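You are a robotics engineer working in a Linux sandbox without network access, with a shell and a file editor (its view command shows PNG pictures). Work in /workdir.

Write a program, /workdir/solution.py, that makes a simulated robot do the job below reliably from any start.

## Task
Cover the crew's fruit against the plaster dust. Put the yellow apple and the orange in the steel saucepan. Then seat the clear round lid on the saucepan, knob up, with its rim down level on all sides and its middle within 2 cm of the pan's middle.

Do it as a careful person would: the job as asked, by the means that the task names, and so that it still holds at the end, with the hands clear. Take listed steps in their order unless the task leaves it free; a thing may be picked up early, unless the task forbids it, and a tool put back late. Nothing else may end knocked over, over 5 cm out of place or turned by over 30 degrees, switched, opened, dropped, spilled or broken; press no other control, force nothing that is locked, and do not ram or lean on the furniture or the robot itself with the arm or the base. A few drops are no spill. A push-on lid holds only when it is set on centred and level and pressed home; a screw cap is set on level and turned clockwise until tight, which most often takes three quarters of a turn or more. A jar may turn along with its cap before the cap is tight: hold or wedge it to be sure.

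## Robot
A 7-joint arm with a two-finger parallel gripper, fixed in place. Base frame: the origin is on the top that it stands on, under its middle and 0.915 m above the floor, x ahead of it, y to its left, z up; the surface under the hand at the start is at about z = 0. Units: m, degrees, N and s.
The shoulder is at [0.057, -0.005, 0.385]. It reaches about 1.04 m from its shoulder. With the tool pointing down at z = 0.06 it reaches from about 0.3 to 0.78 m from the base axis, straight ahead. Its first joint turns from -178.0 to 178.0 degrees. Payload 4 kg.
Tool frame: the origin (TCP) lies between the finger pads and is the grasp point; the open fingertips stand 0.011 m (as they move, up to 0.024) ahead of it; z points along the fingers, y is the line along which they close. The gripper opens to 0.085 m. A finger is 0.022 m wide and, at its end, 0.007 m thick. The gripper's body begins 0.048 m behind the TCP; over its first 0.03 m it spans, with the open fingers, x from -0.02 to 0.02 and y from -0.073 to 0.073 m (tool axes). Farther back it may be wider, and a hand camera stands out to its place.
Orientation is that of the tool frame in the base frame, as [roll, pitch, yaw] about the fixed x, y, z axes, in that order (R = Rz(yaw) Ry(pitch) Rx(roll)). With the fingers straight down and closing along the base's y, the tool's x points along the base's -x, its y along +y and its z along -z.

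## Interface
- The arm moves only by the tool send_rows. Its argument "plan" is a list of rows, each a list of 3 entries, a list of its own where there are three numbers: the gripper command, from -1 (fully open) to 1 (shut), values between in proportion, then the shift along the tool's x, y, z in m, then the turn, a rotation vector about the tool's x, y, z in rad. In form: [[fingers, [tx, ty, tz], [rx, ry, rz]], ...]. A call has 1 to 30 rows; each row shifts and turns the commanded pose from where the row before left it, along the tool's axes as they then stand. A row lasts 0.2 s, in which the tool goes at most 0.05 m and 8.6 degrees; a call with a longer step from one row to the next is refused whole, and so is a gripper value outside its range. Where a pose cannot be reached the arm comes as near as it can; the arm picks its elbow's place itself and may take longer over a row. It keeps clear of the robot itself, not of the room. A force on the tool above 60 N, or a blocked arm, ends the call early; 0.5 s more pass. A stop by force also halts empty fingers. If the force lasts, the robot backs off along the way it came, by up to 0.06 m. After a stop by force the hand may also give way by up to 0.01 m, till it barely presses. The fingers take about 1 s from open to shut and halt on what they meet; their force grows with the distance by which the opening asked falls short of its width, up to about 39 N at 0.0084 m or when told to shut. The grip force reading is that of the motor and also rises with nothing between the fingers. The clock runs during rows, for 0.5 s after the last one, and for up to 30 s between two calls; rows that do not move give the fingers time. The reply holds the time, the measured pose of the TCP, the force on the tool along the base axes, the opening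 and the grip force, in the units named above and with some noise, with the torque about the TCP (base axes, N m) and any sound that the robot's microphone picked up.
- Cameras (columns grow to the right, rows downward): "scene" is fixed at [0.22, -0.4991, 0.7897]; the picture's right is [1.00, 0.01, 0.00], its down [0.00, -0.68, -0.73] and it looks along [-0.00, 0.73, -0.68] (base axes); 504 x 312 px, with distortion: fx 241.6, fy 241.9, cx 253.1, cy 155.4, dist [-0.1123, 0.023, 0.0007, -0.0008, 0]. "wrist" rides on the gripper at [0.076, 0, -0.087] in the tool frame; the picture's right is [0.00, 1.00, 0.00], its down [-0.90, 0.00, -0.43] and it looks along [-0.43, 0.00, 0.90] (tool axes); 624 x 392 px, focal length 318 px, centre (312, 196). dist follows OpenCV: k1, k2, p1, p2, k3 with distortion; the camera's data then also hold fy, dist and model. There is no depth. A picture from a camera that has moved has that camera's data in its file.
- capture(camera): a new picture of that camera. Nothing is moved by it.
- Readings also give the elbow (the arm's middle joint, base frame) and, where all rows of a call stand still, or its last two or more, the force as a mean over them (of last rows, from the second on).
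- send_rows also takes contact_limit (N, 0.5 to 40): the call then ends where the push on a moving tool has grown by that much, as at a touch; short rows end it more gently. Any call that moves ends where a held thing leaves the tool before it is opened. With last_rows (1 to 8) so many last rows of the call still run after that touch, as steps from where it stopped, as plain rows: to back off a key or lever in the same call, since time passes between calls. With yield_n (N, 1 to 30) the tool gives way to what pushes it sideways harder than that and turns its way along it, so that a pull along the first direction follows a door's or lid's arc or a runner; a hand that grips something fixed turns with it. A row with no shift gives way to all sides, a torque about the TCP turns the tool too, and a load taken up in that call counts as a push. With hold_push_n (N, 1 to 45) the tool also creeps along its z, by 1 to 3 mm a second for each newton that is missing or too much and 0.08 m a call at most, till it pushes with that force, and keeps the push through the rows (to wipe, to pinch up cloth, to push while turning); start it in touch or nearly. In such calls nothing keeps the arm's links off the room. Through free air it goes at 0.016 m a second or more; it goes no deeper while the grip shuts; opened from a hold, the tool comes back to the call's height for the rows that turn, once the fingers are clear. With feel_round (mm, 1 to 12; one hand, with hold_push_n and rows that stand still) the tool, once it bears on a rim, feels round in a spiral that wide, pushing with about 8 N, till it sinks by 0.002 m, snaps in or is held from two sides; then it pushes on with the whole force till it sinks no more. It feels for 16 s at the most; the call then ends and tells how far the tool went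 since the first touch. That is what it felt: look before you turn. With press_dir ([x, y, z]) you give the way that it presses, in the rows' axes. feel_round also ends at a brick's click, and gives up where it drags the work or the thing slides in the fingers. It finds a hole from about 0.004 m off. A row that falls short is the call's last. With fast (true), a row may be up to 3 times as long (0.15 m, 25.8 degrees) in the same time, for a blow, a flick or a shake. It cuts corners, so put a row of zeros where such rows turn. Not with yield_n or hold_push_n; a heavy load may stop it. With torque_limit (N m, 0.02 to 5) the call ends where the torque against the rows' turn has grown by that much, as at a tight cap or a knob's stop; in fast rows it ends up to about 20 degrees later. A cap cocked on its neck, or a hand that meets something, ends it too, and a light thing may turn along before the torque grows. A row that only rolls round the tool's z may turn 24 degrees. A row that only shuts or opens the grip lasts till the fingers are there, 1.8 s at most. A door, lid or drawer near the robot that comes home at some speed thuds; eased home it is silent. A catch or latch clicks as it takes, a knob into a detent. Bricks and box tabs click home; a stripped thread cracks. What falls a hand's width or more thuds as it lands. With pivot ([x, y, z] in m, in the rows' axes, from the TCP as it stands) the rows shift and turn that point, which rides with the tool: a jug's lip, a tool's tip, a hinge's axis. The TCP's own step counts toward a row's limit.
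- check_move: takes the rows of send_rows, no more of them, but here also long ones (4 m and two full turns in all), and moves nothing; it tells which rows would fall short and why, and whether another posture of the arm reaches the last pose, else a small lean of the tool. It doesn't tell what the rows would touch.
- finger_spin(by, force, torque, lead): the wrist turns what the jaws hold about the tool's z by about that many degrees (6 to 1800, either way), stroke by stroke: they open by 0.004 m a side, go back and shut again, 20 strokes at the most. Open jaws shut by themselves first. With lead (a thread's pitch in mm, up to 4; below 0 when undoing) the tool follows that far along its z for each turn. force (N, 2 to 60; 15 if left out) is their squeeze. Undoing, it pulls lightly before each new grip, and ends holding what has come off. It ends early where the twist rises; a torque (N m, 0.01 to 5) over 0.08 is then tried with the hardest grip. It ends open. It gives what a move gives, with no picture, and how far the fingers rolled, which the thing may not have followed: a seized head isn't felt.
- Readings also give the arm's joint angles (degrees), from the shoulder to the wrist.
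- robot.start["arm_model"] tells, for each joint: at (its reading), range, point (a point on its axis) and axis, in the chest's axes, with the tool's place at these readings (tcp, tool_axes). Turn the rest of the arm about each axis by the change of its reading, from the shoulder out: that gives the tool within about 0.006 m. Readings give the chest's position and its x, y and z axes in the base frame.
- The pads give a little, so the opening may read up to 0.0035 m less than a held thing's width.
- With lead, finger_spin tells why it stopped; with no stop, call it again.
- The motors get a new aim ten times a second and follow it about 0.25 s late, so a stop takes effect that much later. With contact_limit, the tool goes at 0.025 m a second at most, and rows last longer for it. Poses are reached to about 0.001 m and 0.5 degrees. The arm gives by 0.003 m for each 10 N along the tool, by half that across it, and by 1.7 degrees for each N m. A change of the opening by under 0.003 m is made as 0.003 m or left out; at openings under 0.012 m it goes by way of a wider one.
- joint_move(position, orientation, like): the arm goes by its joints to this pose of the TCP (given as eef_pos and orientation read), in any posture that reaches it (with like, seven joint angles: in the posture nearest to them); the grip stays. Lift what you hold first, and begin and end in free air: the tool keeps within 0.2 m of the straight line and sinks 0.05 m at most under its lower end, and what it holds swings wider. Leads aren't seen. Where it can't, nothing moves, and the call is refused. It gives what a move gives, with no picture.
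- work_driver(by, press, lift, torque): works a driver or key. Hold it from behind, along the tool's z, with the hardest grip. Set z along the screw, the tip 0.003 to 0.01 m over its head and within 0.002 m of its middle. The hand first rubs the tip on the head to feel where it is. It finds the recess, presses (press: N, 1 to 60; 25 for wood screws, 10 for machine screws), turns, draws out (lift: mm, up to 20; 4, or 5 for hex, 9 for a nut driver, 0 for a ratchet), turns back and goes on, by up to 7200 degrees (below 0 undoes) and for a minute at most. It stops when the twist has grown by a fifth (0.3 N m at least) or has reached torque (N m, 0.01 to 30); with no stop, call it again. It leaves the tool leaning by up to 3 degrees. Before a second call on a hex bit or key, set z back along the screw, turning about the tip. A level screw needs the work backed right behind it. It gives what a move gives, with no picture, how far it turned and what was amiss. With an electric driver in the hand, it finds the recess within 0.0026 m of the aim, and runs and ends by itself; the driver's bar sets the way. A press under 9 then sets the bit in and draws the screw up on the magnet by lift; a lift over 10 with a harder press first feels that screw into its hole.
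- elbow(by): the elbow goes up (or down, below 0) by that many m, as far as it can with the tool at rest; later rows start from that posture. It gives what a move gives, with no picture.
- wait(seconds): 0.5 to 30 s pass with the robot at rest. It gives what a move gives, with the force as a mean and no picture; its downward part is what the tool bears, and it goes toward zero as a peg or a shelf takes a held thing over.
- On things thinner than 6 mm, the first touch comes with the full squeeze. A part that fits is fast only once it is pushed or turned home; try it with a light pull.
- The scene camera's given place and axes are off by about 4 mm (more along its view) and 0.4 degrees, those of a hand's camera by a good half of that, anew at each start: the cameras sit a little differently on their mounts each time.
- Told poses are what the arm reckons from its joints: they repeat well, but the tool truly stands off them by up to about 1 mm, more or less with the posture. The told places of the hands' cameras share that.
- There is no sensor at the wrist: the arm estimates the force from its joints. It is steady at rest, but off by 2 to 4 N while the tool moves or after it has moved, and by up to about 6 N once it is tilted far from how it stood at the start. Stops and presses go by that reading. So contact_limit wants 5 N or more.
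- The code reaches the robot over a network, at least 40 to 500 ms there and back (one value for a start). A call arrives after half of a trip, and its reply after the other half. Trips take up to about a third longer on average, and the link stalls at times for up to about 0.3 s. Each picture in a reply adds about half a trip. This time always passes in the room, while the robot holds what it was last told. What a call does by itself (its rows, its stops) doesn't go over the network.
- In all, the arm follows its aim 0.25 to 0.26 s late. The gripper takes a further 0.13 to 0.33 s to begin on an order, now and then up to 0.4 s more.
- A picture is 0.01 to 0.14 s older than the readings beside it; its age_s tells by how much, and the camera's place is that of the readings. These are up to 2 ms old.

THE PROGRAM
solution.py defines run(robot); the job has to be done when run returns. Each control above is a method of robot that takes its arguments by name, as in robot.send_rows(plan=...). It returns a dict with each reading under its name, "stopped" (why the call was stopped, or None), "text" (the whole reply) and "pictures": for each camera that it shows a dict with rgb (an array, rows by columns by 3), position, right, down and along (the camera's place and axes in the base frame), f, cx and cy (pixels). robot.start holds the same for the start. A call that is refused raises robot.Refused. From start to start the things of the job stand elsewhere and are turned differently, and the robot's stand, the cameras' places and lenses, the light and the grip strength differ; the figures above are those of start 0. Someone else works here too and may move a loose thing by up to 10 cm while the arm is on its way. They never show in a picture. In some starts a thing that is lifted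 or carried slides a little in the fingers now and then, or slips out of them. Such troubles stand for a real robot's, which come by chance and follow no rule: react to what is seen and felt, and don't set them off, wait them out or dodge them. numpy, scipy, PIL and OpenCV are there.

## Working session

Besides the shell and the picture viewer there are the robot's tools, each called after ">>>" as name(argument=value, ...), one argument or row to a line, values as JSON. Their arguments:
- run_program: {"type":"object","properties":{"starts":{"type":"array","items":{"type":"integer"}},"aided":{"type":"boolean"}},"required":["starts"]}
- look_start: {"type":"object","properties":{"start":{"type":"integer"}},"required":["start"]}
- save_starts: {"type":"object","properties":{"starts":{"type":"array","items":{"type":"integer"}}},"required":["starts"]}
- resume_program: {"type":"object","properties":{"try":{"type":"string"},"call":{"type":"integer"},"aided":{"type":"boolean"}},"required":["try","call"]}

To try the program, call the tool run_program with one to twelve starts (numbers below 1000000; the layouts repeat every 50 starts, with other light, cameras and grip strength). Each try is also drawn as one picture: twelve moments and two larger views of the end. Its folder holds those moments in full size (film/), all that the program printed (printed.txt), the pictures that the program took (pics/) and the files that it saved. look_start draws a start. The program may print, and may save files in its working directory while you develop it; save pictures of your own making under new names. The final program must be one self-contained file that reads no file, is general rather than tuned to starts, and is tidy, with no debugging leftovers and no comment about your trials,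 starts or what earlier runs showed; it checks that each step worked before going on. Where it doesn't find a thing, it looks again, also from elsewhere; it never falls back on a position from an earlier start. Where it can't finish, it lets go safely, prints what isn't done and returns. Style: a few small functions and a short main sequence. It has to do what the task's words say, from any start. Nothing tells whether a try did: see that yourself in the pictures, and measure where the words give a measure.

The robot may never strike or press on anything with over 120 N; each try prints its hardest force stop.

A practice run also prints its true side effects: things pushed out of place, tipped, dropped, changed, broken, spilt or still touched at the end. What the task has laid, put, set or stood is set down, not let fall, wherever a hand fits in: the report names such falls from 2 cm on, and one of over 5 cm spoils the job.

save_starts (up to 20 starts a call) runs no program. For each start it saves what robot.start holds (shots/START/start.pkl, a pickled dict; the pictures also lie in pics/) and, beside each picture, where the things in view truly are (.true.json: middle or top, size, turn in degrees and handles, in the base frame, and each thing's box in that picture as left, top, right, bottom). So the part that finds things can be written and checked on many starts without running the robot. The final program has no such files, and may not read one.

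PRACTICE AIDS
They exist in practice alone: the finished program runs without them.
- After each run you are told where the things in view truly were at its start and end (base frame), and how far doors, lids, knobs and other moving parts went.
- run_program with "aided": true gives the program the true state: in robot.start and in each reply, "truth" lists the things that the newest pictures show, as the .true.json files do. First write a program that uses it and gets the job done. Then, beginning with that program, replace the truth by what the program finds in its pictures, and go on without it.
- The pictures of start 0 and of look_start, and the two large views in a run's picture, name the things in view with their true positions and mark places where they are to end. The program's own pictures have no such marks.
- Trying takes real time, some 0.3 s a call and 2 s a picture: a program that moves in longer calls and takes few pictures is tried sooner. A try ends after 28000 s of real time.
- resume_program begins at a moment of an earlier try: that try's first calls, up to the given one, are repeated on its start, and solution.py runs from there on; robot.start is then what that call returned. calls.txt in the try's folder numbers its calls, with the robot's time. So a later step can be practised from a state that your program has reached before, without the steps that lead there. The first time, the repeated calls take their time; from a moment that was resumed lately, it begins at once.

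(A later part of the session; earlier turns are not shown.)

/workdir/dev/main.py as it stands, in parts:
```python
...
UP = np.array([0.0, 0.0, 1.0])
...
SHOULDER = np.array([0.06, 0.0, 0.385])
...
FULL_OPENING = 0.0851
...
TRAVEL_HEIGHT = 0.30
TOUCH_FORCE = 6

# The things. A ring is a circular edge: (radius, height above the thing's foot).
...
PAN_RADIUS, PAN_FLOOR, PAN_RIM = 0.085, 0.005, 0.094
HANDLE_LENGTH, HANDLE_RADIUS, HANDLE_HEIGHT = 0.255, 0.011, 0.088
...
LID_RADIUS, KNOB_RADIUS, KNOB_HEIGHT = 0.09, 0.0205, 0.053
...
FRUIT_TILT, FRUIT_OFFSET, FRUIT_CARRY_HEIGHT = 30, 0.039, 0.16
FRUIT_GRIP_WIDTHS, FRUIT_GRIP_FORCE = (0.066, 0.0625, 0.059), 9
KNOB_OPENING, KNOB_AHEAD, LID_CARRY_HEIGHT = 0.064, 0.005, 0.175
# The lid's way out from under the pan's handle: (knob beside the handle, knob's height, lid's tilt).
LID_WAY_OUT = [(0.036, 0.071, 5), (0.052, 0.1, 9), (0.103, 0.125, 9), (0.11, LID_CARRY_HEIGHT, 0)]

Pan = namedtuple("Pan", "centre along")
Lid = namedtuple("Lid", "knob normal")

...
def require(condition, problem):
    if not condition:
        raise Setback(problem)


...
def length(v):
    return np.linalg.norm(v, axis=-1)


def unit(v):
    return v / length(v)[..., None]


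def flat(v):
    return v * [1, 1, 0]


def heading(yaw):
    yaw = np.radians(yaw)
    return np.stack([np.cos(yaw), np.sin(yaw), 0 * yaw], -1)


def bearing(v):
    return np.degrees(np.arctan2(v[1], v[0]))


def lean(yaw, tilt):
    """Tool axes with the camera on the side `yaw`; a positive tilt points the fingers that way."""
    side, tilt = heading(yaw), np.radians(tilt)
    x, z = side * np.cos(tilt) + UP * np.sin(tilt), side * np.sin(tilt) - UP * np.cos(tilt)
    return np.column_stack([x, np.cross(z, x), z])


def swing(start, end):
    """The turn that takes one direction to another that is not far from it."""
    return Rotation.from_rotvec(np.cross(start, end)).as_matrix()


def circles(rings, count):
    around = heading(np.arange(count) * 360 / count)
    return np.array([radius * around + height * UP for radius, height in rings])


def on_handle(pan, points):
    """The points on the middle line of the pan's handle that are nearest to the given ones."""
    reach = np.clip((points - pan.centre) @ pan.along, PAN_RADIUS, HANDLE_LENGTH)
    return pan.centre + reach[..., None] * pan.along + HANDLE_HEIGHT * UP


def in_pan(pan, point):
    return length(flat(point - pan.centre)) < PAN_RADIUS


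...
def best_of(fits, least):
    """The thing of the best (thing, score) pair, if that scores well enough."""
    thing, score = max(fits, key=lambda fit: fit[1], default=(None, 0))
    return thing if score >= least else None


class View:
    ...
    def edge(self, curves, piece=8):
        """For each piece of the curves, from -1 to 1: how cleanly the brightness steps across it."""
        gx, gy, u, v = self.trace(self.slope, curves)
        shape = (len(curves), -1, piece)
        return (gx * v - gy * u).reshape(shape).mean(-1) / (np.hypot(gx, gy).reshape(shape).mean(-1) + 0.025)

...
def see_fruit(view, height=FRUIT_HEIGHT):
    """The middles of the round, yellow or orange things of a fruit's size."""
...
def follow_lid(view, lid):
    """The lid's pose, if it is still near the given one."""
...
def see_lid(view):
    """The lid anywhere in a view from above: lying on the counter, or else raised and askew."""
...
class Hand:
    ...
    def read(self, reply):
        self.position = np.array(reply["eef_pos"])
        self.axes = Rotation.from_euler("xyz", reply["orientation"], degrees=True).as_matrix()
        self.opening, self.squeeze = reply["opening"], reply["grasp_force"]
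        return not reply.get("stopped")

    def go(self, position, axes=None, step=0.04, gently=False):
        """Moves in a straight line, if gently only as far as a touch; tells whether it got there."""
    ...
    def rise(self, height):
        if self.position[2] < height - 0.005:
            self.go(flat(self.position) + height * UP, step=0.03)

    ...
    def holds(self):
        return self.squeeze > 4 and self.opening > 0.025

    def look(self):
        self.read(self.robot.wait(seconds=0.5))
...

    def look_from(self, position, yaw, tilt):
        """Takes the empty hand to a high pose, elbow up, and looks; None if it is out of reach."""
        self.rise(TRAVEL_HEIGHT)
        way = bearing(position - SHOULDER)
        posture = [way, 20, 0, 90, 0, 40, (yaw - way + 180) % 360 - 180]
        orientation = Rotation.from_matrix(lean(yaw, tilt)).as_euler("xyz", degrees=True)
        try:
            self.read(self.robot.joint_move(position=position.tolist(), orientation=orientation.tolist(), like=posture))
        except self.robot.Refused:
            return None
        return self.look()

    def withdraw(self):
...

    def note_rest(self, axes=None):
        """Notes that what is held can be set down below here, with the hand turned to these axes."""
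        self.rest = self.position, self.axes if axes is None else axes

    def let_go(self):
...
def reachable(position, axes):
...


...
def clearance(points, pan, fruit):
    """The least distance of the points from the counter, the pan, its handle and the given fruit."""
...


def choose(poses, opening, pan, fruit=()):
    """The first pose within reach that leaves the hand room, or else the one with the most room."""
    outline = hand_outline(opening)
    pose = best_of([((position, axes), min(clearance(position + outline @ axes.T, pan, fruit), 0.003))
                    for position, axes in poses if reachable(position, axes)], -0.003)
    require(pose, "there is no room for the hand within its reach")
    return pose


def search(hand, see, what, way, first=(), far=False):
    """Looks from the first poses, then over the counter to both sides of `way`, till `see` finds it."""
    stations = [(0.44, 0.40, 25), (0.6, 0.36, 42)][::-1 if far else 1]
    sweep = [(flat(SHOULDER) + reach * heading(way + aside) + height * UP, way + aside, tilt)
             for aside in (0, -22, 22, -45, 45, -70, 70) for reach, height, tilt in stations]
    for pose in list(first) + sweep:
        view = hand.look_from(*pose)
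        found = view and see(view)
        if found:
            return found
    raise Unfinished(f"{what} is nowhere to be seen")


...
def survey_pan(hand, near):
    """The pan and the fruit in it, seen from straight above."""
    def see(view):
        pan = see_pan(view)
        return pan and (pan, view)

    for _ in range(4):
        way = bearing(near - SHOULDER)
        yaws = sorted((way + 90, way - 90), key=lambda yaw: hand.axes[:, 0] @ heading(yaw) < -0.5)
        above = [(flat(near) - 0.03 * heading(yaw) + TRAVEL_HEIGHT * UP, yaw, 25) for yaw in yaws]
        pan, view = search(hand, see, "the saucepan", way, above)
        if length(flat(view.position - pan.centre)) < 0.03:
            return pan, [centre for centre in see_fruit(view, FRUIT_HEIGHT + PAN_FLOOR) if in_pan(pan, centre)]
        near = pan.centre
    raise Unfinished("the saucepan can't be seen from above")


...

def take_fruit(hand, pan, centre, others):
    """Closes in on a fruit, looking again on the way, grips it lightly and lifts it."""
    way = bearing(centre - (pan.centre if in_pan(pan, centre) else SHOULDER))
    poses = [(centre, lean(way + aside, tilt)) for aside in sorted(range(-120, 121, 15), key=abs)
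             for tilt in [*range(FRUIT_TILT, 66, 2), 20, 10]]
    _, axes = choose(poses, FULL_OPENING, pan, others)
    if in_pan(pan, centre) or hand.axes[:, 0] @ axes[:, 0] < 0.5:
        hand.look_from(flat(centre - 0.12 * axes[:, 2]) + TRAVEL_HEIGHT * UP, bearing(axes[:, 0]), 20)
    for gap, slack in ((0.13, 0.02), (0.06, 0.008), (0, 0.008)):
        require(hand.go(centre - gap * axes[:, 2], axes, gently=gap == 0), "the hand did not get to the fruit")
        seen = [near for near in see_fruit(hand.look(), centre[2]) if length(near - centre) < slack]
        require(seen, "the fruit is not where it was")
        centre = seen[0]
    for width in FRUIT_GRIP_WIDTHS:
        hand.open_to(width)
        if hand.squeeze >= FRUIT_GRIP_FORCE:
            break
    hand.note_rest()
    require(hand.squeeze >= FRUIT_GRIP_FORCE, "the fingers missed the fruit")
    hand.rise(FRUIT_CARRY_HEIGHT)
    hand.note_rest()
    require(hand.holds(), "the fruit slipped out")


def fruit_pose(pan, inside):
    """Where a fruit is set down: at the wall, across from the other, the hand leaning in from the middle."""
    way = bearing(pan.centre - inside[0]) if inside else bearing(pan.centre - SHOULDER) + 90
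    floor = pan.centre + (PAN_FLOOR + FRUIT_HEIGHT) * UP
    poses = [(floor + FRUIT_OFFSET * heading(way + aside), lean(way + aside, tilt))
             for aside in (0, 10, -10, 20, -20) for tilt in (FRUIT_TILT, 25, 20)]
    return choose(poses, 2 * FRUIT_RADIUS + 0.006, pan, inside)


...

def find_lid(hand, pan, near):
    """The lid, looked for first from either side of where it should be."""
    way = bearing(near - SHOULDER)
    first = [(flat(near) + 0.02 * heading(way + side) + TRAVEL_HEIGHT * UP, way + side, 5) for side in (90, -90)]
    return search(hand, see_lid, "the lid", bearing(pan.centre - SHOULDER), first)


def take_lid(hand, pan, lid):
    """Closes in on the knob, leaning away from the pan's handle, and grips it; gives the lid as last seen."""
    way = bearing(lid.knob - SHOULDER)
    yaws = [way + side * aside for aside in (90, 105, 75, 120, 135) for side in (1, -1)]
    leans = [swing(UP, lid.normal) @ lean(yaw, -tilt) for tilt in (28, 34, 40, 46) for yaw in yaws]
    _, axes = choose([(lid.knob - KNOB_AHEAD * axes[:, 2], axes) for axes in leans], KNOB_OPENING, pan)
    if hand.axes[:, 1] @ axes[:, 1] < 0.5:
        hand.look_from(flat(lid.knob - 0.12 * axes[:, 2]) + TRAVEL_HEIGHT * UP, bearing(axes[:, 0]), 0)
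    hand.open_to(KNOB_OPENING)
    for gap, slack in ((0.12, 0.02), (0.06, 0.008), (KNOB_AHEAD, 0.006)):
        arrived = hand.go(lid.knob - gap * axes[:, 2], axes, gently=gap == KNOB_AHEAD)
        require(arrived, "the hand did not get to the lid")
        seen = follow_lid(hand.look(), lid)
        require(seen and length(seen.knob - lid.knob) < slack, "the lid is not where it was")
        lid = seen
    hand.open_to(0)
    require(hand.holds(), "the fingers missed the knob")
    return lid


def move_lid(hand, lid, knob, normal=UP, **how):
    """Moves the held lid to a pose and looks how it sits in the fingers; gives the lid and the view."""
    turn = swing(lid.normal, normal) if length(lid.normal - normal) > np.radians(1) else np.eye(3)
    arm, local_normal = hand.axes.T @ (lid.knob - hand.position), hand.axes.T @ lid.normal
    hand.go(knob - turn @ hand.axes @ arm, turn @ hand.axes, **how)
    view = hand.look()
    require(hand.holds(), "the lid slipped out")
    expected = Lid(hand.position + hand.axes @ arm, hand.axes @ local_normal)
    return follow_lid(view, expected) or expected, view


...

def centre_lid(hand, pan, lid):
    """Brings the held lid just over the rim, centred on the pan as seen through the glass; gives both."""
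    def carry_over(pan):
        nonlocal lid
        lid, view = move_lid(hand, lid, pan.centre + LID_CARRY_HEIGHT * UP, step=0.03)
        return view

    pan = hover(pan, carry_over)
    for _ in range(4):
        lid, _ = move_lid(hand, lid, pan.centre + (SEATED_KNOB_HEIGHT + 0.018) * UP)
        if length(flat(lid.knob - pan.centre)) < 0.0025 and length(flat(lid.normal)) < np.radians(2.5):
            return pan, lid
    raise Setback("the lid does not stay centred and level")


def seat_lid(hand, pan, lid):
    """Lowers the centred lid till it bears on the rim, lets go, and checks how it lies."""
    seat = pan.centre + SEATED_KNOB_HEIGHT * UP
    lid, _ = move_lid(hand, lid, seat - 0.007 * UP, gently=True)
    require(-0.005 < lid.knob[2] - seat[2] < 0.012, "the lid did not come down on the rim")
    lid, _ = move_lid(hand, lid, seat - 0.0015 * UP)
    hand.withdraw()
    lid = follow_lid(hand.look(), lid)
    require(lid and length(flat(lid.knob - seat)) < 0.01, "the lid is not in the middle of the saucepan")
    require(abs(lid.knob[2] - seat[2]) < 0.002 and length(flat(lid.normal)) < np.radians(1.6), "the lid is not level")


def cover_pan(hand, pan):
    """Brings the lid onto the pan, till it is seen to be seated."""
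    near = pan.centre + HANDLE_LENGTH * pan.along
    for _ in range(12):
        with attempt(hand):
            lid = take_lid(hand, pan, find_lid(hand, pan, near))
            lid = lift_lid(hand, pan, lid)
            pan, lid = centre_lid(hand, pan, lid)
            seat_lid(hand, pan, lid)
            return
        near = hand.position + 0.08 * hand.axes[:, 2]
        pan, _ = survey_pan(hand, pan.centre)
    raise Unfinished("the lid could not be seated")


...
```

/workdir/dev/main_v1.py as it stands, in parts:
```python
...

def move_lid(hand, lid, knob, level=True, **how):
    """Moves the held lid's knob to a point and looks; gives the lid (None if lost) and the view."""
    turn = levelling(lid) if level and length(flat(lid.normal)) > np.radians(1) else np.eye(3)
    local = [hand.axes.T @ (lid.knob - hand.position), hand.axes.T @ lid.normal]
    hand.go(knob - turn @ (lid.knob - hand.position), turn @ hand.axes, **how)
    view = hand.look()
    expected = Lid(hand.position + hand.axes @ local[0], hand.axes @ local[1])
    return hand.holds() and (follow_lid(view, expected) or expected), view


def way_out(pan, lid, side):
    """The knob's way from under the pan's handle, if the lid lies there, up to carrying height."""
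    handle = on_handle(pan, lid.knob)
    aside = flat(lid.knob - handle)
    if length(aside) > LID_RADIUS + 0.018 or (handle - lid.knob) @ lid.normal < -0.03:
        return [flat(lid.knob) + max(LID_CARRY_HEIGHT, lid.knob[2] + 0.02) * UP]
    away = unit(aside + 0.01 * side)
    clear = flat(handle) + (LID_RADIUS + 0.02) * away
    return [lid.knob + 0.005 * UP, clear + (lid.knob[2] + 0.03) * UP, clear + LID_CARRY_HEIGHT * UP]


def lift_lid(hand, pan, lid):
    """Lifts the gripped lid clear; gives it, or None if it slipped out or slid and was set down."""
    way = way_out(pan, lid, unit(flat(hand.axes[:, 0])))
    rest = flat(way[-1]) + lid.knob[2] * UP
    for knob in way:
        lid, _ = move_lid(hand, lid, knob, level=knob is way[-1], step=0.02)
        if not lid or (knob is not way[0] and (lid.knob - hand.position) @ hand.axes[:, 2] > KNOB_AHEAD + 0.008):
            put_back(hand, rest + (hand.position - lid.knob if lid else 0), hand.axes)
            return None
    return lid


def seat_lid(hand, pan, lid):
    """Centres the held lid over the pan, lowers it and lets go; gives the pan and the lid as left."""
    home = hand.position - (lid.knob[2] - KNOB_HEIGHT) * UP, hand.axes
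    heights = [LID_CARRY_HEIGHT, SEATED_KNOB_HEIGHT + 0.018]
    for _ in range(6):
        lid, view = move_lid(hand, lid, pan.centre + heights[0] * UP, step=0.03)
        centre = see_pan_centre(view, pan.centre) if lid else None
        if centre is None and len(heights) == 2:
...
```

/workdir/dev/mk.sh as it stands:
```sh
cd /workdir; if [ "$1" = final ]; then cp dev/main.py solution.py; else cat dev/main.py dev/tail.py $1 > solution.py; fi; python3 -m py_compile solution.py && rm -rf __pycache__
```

```bash
cd /workdir && cp dev/main.py dev/main_v2.py && python3 - <<'E'
s=open('dev/main.py').read()
def rep(a,b,n=1):
    global s
    assert s.count(a)==n,(a,s.count(a)); s=s.replace(a,b)
def cut(a,b,new):
    global s
    i=s.index(a); j=s.index(b,i); s=s[:i]+new+s[j:]
cut("# The lid's way out from under","\nPan = namedtuple","")
rep("TOUCH_FORCE = 6\n","APPROACH_GAP = 0.12\nTOUCH_FORCE = 6\n")
rep('''    def look_from(self, position, yaw, tilt):
        """Takes the empty hand to a high pose, elbow up, and looks; None if it is out of reach."""
        self.rise(TRAVEL_HEIGHT)
        way = bearing(position - SHOULDER)
        posture = [way, 20, 0, 90, 0, 40, (yaw - way + 180) % 360 - 180]
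        orientation = Rotation.from_matrix(lean(yaw, tilt)).as_euler("xyz", degrees=True)
        try:
            self.read(self.robot.joint_move(position=position.tolist(), orientation=orientation.tolist(), like=posture))
        except self.robot.Refused:
            return None
        return self.look()
''','''    def travel(self, position, axes):
        """Takes the empty hand to a high pose, elbow up; tells whether it got there."""
        self.rise(TRAVEL_HEIGHT)
        way = bearing(position - SHOULDER)
        posture = [way, 20, 0, 90, 0, 40, (bearing(axes[:, 0]) - way + 180) % 360 - 180]
        angles = Rotation.from_matrix(axes).as_euler("xyz", degrees=True).tolist()
        try:
            return self.read(self.robot.joint_move(position=position.tolist(), orientation=angles, like=posture))
        except self.robot.Refused:
            return False

    def travel_above(self, position, axes):
        """Takes the empty hand above the place from which it will close in on a pose."""
        start = flat(position - APPROACH_GAP * axes[:, 2]) + TRAVEL_HEIGHT * UP
        require(self.travel(start, axes) or self.go(start - 0.06 * UP, axes), "the hand did not get above its aim")
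''')
rep('''    pose = best_of([((position, axes), min(clearance(position + outline @ axes.T, pan, fruit), 0.003))
                    for position, axes in poses if reachable(position, axes)], -0.003)
''','''    pose = best_of([((position, axes), min(clearance(position + outline @ axes.T, pan, fruit), 0.003))
                    for position, axes in poses
                    if reachable(position, axes) and reachable(position - APPROACH_GAP * axes[:, 2], axes)], -0.003)
''')
rep('''height * UP, way + aside, tilt)
''','''height * UP, lean(way + aside, tilt))
''')
rep('''        view = hand.look_from(*pose)
        found = view and see(view)
''','''        found = hand.travel(*pose) and see(hand.look())
''')
rep("TRAVEL_HEIGHT * UP, yaw, 25) for yaw in yaws]","TRAVEL_HEIGHT * UP, lean(yaw, 25)) for yaw in yaws]")
cut("def take_fruit(","    for width in FRUIT_GRIP_WIDTHS",'''def follow_fruit(hand, centre, slack):
    """The fruit's middle in a new picture, where it has to be near the given one."""
    seen = [near for near in see_fruit(hand.look(), centre[2]) if length(near - centre) < slack]
    require(seen, "the fruit is not where it was")
    return seen[0]


def take_fruit(hand, pan, centre, others):
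    """Closes in on a fruit, looking again on the way, grips it lightly and lifts it."""
    way = bearing(centre - (pan.centre if in_pan(pan, centre) else SHOULDER))
    poses = [(centre, lean(way + aside, tilt)) for aside in sorted(range(-120, 121, 15), key=abs)
             for tilt in [*range(FRUIT_TILT, 66, 2), 20, 10]]
    _, axes = choose(poses, FULL_OPENING, pan, others)
    hand.travel_above(centre, axes)
    centre = follow_fruit(hand, centre, 0.025)
    for gap, slack in ((APPROACH_GAP, 0.02), (0.06, 0.008), (0, 0.008)):
        require(hand.go(centre - gap * axes[:, 2], axes, gently=gap == 0), "the hand did not get to the fruit")
        centre = follow_fruit(hand, centre, slack)
''')
cut("def find_lid(","def take_lid(",'''def find_lid(hand, pan):
    """The lid, seen in the same place in two views; it is looked for first round the handle's end."""
    def beside(point, gap):
        way, reach = bearing(point - SHOULDER), min(length(flat(point - SHOULDER)), 0.63)
        middle = flat(SHOULDER) + reach * heading(way) + TRAVEL_HEIGHT * UP
        yaws = sorted((way + 90, way - 90), key=lambda yaw: (point - on_handle(pan, point)) @ heading(yaw) < -0.005)
        return [(middle + gap * heading(yaw), lean(yaw, 5)) for yaw in yaws]

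    def see(view):
        lid = see_lid(view)
        for pose in beside(lid.knob, 0.07) if lid else []:
            again = hand.travel(*pose) and see_lid(hand.look())
            if again and length(flat(again.knob - lid.knob)) < 0.02:
                return again
        return None

    first = beside(pan.centre + HANDLE_LENGTH * pan.along, 0.02)
    return search(hand, see, "the lid", bearing(pan.centre - SHOULDER), first)


''')
rep('''    if hand.axes[:, 1] @ axes[:, 1] < 0.5:
        hand.look_from(flat(lid.knob - 0.12 * axes[:, 2]) + TRAVEL_HEIGHT * UP, bearing(axes[:, 0]), 0)
''','''    hand.travel_above(lid.knob, axes)
''')
rep("for gap, slack in ((0.12, 0.02), (0.06, 0.008), (KNOB_AHEAD, 0.006)):","for gap, slack in ((APPROACH_GAP, 0.02), (0.06, 0.008), (KNOB_AHEAD, 0.006)):")
cut("def move_lid(","def centre_lid(",'''def move_lid(hand, lid, knob, level=True, **how):
    """Moves the held lid's knob to a point and looks how it sits in the fingers; gives the lid and the view."""
    arm, normal = hand.axes.T @ (lid.knob - hand.position), hand.axes.T @ lid.normal
    axes = swing(lid.normal, UP) @ hand.axes if level and tilt_of(lid) > 1 else hand.axes
    spun = [Rotation.from_euler("z", angle, degrees=True).as_matrix() @ axes for angle in outwards(60, 5)]
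    axes = next((option for option in spun if reachable(knob - option @ arm, option)), axes)
    hand.go(knob - axes @ arm, axes, **how)
    view = hand.look()
    require(hand.holds(), "the lid slipped out")
    expected = Lid(hand.position + hand.axes @ arm, hand.axes @ normal)
    return follow_lid(view, expected) or expected, view


def way_up(pan, lid, side):
    """The knob's way up to carrying height.

    From the counter the lid stays low till it is past the end of the pan's handle, and rises there.
    It then comes to the pan along the handle, which keeps the glass away from the counter's edge.
    """
    if lid.knob[2] > KNOB_HEIGHT + 0.02 or (lid.knob - pan.centre) @ pan.along < PAN_RADIUS:
        return [flat(lid.knob) + max(LID_CARRY_HEIGHT, lid.knob[2] + 0.02) * UP]
    aside = unit(flat(side) - (side @ pan.along) * pan.along)
    beyond = pan.centre + (HANDLE_LENGTH + LID_RADIUS + 0.02) * pan.along
    return [lid.knob + 0.003 * aside + 0.006 * UP,
            beyond + 0.035 * aside + (lid.knob[2] + 0.012) * UP,
            beyond + LID_CARRY_HEIGHT * UP]


def lift_lid(hand, pan, lid):
    """Lifts the gripped lid clear, watching that the knob stays well between the fingers."""
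    way = way_up(pan, lid, hand.axes[:, 0])
    for knob in way:
        lid, _ = move_lid(hand, lid, knob, level=knob is way[-1], step=0.02)
        hand.note_rest()
        require((lid.knob - hand.position) @ hand.axes[:, 2] < KNOB_AHEAD + 0.008, "the knob slid in the fingers")
        require(length(lid.knob - knob) < 0.02, "the lid is held back")
    return lid


''')
rep("length(flat(lid.normal)) < np.radians(2.5)","tilt_of(lid) < 2.5")
rep("length(flat(lid.normal)) < np.radians(1.6)","tilt_of(lid) < 1.6")
rep('''def circles(''','''def tilt_of(lid):
    return np.degrees(np.arcsin(length(flat(lid.normal))))


def outwards(most, step):
    """Angles to both sides, the smallest first."""
    return sorted(range(-most, most + 1, step), key=abs)


def circles(''')
rep("for aside in sorted(range(-120, 121, 15), key=abs)","for aside in outwards(120, 15)")
rep("for aside in (0, 10, -10, 20, -20) for","for aside in outwards(20, 10) for")
rep("for aside in (0, -22, 22, -45, 45, -70, 70) for","for aside in outwards(66, 22) for")
rep('''    def note_rest(self, axes=None):
        """Notes that what is held can be set down below here, with the hand turned to these axes."""
        self.rest = self.position, self.axes if axes is None else axes
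''','''    def note_rest(self):
        """Notes that what is held can be set down below here."""
        self.rest = self.position, self.axes
''')
rep('''    near = pan.centre + HANDLE_LENGTH * pan.along
    for _ in range(12):''','''    for _ in range(12):''')
rep("find_lid(hand, pan, near))","find_lid(hand, pan))")
rep("        near = hand.position + 0.08 * hand.axes[:, 2]\n","")
open('dev/main.py','w').write(s)
E
awk 'length>120{print FILENAME": "FNR": "length}' dev/main.py; python3 -m pyflakes dev/main.py 2>&1 | head; bash dev/mk.sh
```

```text
python3.13: No module named pyflakes
```

>>> run_program(
  starts=[22,24],
  aided=true,
)

```text
start 22: the program ran to its end; ended at 182 s after 119 calls; force stops 0; side effects: none; picture: runs/016_start22/film.png
truly, at the start (base frame, m): apple middle [0.883, 0.094, 0.033], turned -50.0 degrees; saucepan top [0.4, 0.0, 0.005], turned 0.0 degrees; orange middle [0.946, -0.067, 0.036], turned -89.0 degrees; saucepan lid middle [0.64, 0.02, 0.029], turned -180.0 degrees
truly, at the end (base frame, m): apple middle [0.399, 0.04, 0.038], turned 28.0 degrees; orange middle [0.399, -0.034, 0.041], turned -175.0 degrees; saucepan lid middle [0.399, -0.001, 0.115], turned -180.0 degrees; saucepan middle [0.483, 0.0, 0.049], turned 0.0 degrees; cordless driver direction switch middle [0.388, -0.23, 0.222], slid to 0.0 (shut 0.0, open 0.012); cordless drill direction switch middle [0.23, -0.188, 0.222], slid to 0.0 (shut 0.0, open 0.012); cordless driver chuck middle [0.497, -0.23, 0.19], turned to -0.0 degrees (shut 0.0, open 360.0); cordless driver middle [0.409, -0.23, 0.131], turned -90.0 degrees; cordless driver trigger middle [0.43, -0.23, 0.142], slid to -0.0 (shut 0.0, open 0.007); cordless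 drill middle [0.23, -0.209, 0.131], turned -180.0 degrees; nine-volt battery middle [0.515, -0.15, 0.023], turned -90.0 degrees; nine-volt battery middle [0.515, -0.205, 0.023], turned -90.0 degrees; battery pack middle [0.414, -0.23, 0.023], turned -90.0 degrees; battery tester button middle [0.6, -0.16, 0.027], slid to -0.0 (shut 0.0, open 0.003); cordless drill chuck middle [0.23, -0.298, 0.19], turned to -0.0 degrees (shut 0.0, open 360.0); battery pack middle [0.23, -0.214, 0.023], turned -180.0 degrees
truly, parts that move: cordless driver chuck turns from 0 (shut) to 360 (open) degrees: -0 at the start, -0 to -0 on the way, -0 at the end; cordless driver direction switch slides from 0 (shut) to 12 (open) mm: 0 at the start, 0 to 0 on the way, 0 at the end; cordless drill direction switch slides from 0 (shut) to 12 (open) mm: 0 at the start, 0 to 0 on the way, 0 at the end; cordless driver trigger slides from 0 (shut) to 7 (open) mm: -0 at the start, -0 to -0 on the way, -0 at the end; battery tester button slides from 0 (shut) to 3 (open) mm: -0 at the start, -0 to -0 on the way, -0 at the end; cordless drill chuck turns from 0 (shut) to 360 (open) degrees: -0 at the start, -0 to -0 on the way, -0 at the end; monoxide alarm test button slides from 0 (shut) to 3 (open) mm: -0 at the start, -0 to -0 on the way, -0 at the end; smoke alarm test button slides from 0 (shut) to 3 (open) mm: -0 at the start, -0 to -0 on the way, -0 at the end
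Done: the apple and the orange are in the saucepan, and the lid is seated on it.

start 24: the program ran to its end; ended at 261 s after 184 calls; force stops 0; side effects: none; picture: runs/016_start24/film.png
truly, at the start (base frame, m): apple middle [0.966, -0.075, 0.033], turned 29.0 degrees; saucepan top [0.4, 0.0, 0.005], turned 0.0 degrees; orange middle [0.859, 0.052, 0.036], turned -87.0 degrees; saucepan lid middle [0.64, 0.02, 0.029], turned 180.0 degrees; saucepan middle [0.483, 0.0, 0.049], turned 0.0 degrees; cordless driver direction switch middle [0.388, -0.23, 0.222], slid to 0.0 (shut 0.0, open 0.012); cordless driver chuck middle [0.496, -0.23, 0.19], turned to -0.0 degrees (shut 0.0, open 360.0); cordless drill direction switch middle [0.23, -0.188, 0.222], slid to 0.0 (shut 0.0, open 0.012); cordless driver middle [0.409, -0.23, 0.131], turned -90.0 degrees; nine-volt battery middle [0.515, -0.15, 0.023], turned -90.0 degrees; cordless drill middle [0.23, -0.209, 0.131], turned 180.0 degrees
truly, at the end (base frame, m): apple middle [0.397, -0.033, 0.038], turned -61.0 degrees; orange middle [0.401, 0.041, 0.041], turned 1.0 degrees; saucepan lid middle [0.4, 0.0, 0.115], turned -171.0 degrees; saucepan middle [0.483, 0.0, 0.049], turned 0.0 degrees; cordless driver direction switch middle [0.388, -0.23, 0.222], slid to 0.0 (shut 0.0, open 0.012); cordless drill direction switch middle [0.23, -0.188, 0.222], slid to 0.0 (shut 0.0, open 0.012); cordless driver middle [0.409, -0.23, 0.131], turned -90.0 degrees; cordless driver chuck middle [0.496, -0.23, 0.19], turned to -0.0 degrees (shut 0.0, open 360.0); cordless driver trigger middle [0.43, -0.23, 0.142], slid to -0.0 (shut 0.0, open 0.007); cordless drill middle [0.23, -0.209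, 0.131], turned 180.0 degrees; nine-volt battery middle [0.515, -0.15, 0.023], turned -90.0 degrees; battery pack middle [0.414, -0.23, 0.023], turned -90.0 degrees; nine-volt battery middle [0.515, -0.205, 0.023], turned -90.0 degrees; cordless drill chuck middle [0.23, -0.298, 0.19], turned to -0.0 degrees (shut 0.0, open 360.0); battery tester button middle [0.6, -0.16, 0.027], slid to -0.0 (shut 0.0, open 0.003); battery pack middle [0.23, -0.214, 0.023], turned 180.0 degrees
truly, parts that move: cordless driver direction switch slides from 0 (shut) to 12 (open) mm: 0 at the start, 0 to 0 on the way, 0 at the end; cordless driver chuck turns from 0 (shut) to 360 (open) degrees: -0 at the start, -0 to -0 on the way, -0 at the end; cordless drill direction switch slides from 0 (shut) to 12 (open) mm: 0 at the start, 0 to 0 on the way, 0 at the end; battery tester button slides from 0 (shut) to 3 (open) mm: -0 at the start, -0 to -0 on the way, -0 at the end; cordless driver trigger slides from 0 (shut) to 7 (open) mm: -0 at the start, -0 to -0 on the way, -0 at the end; cordless drill chuck turns from 0 (shut) to 360 (open) degrees: -0 at the start, -0 to -0 on the way, -0 at the end; monoxide alarm test button slides from 0 (shut) to 3 (open) mm: -0 at the start, -0 to -0 on the way, -0 at the end; smoke alarm test button slides from 0 (shut) to 3 (open) mm: -0 at the start, -0 to -0 on the way, -0 at the end
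Setback: the knob slid in the fingers.
Done: the apple and the orange are in the saucepan, and the lid is seated on it.
```

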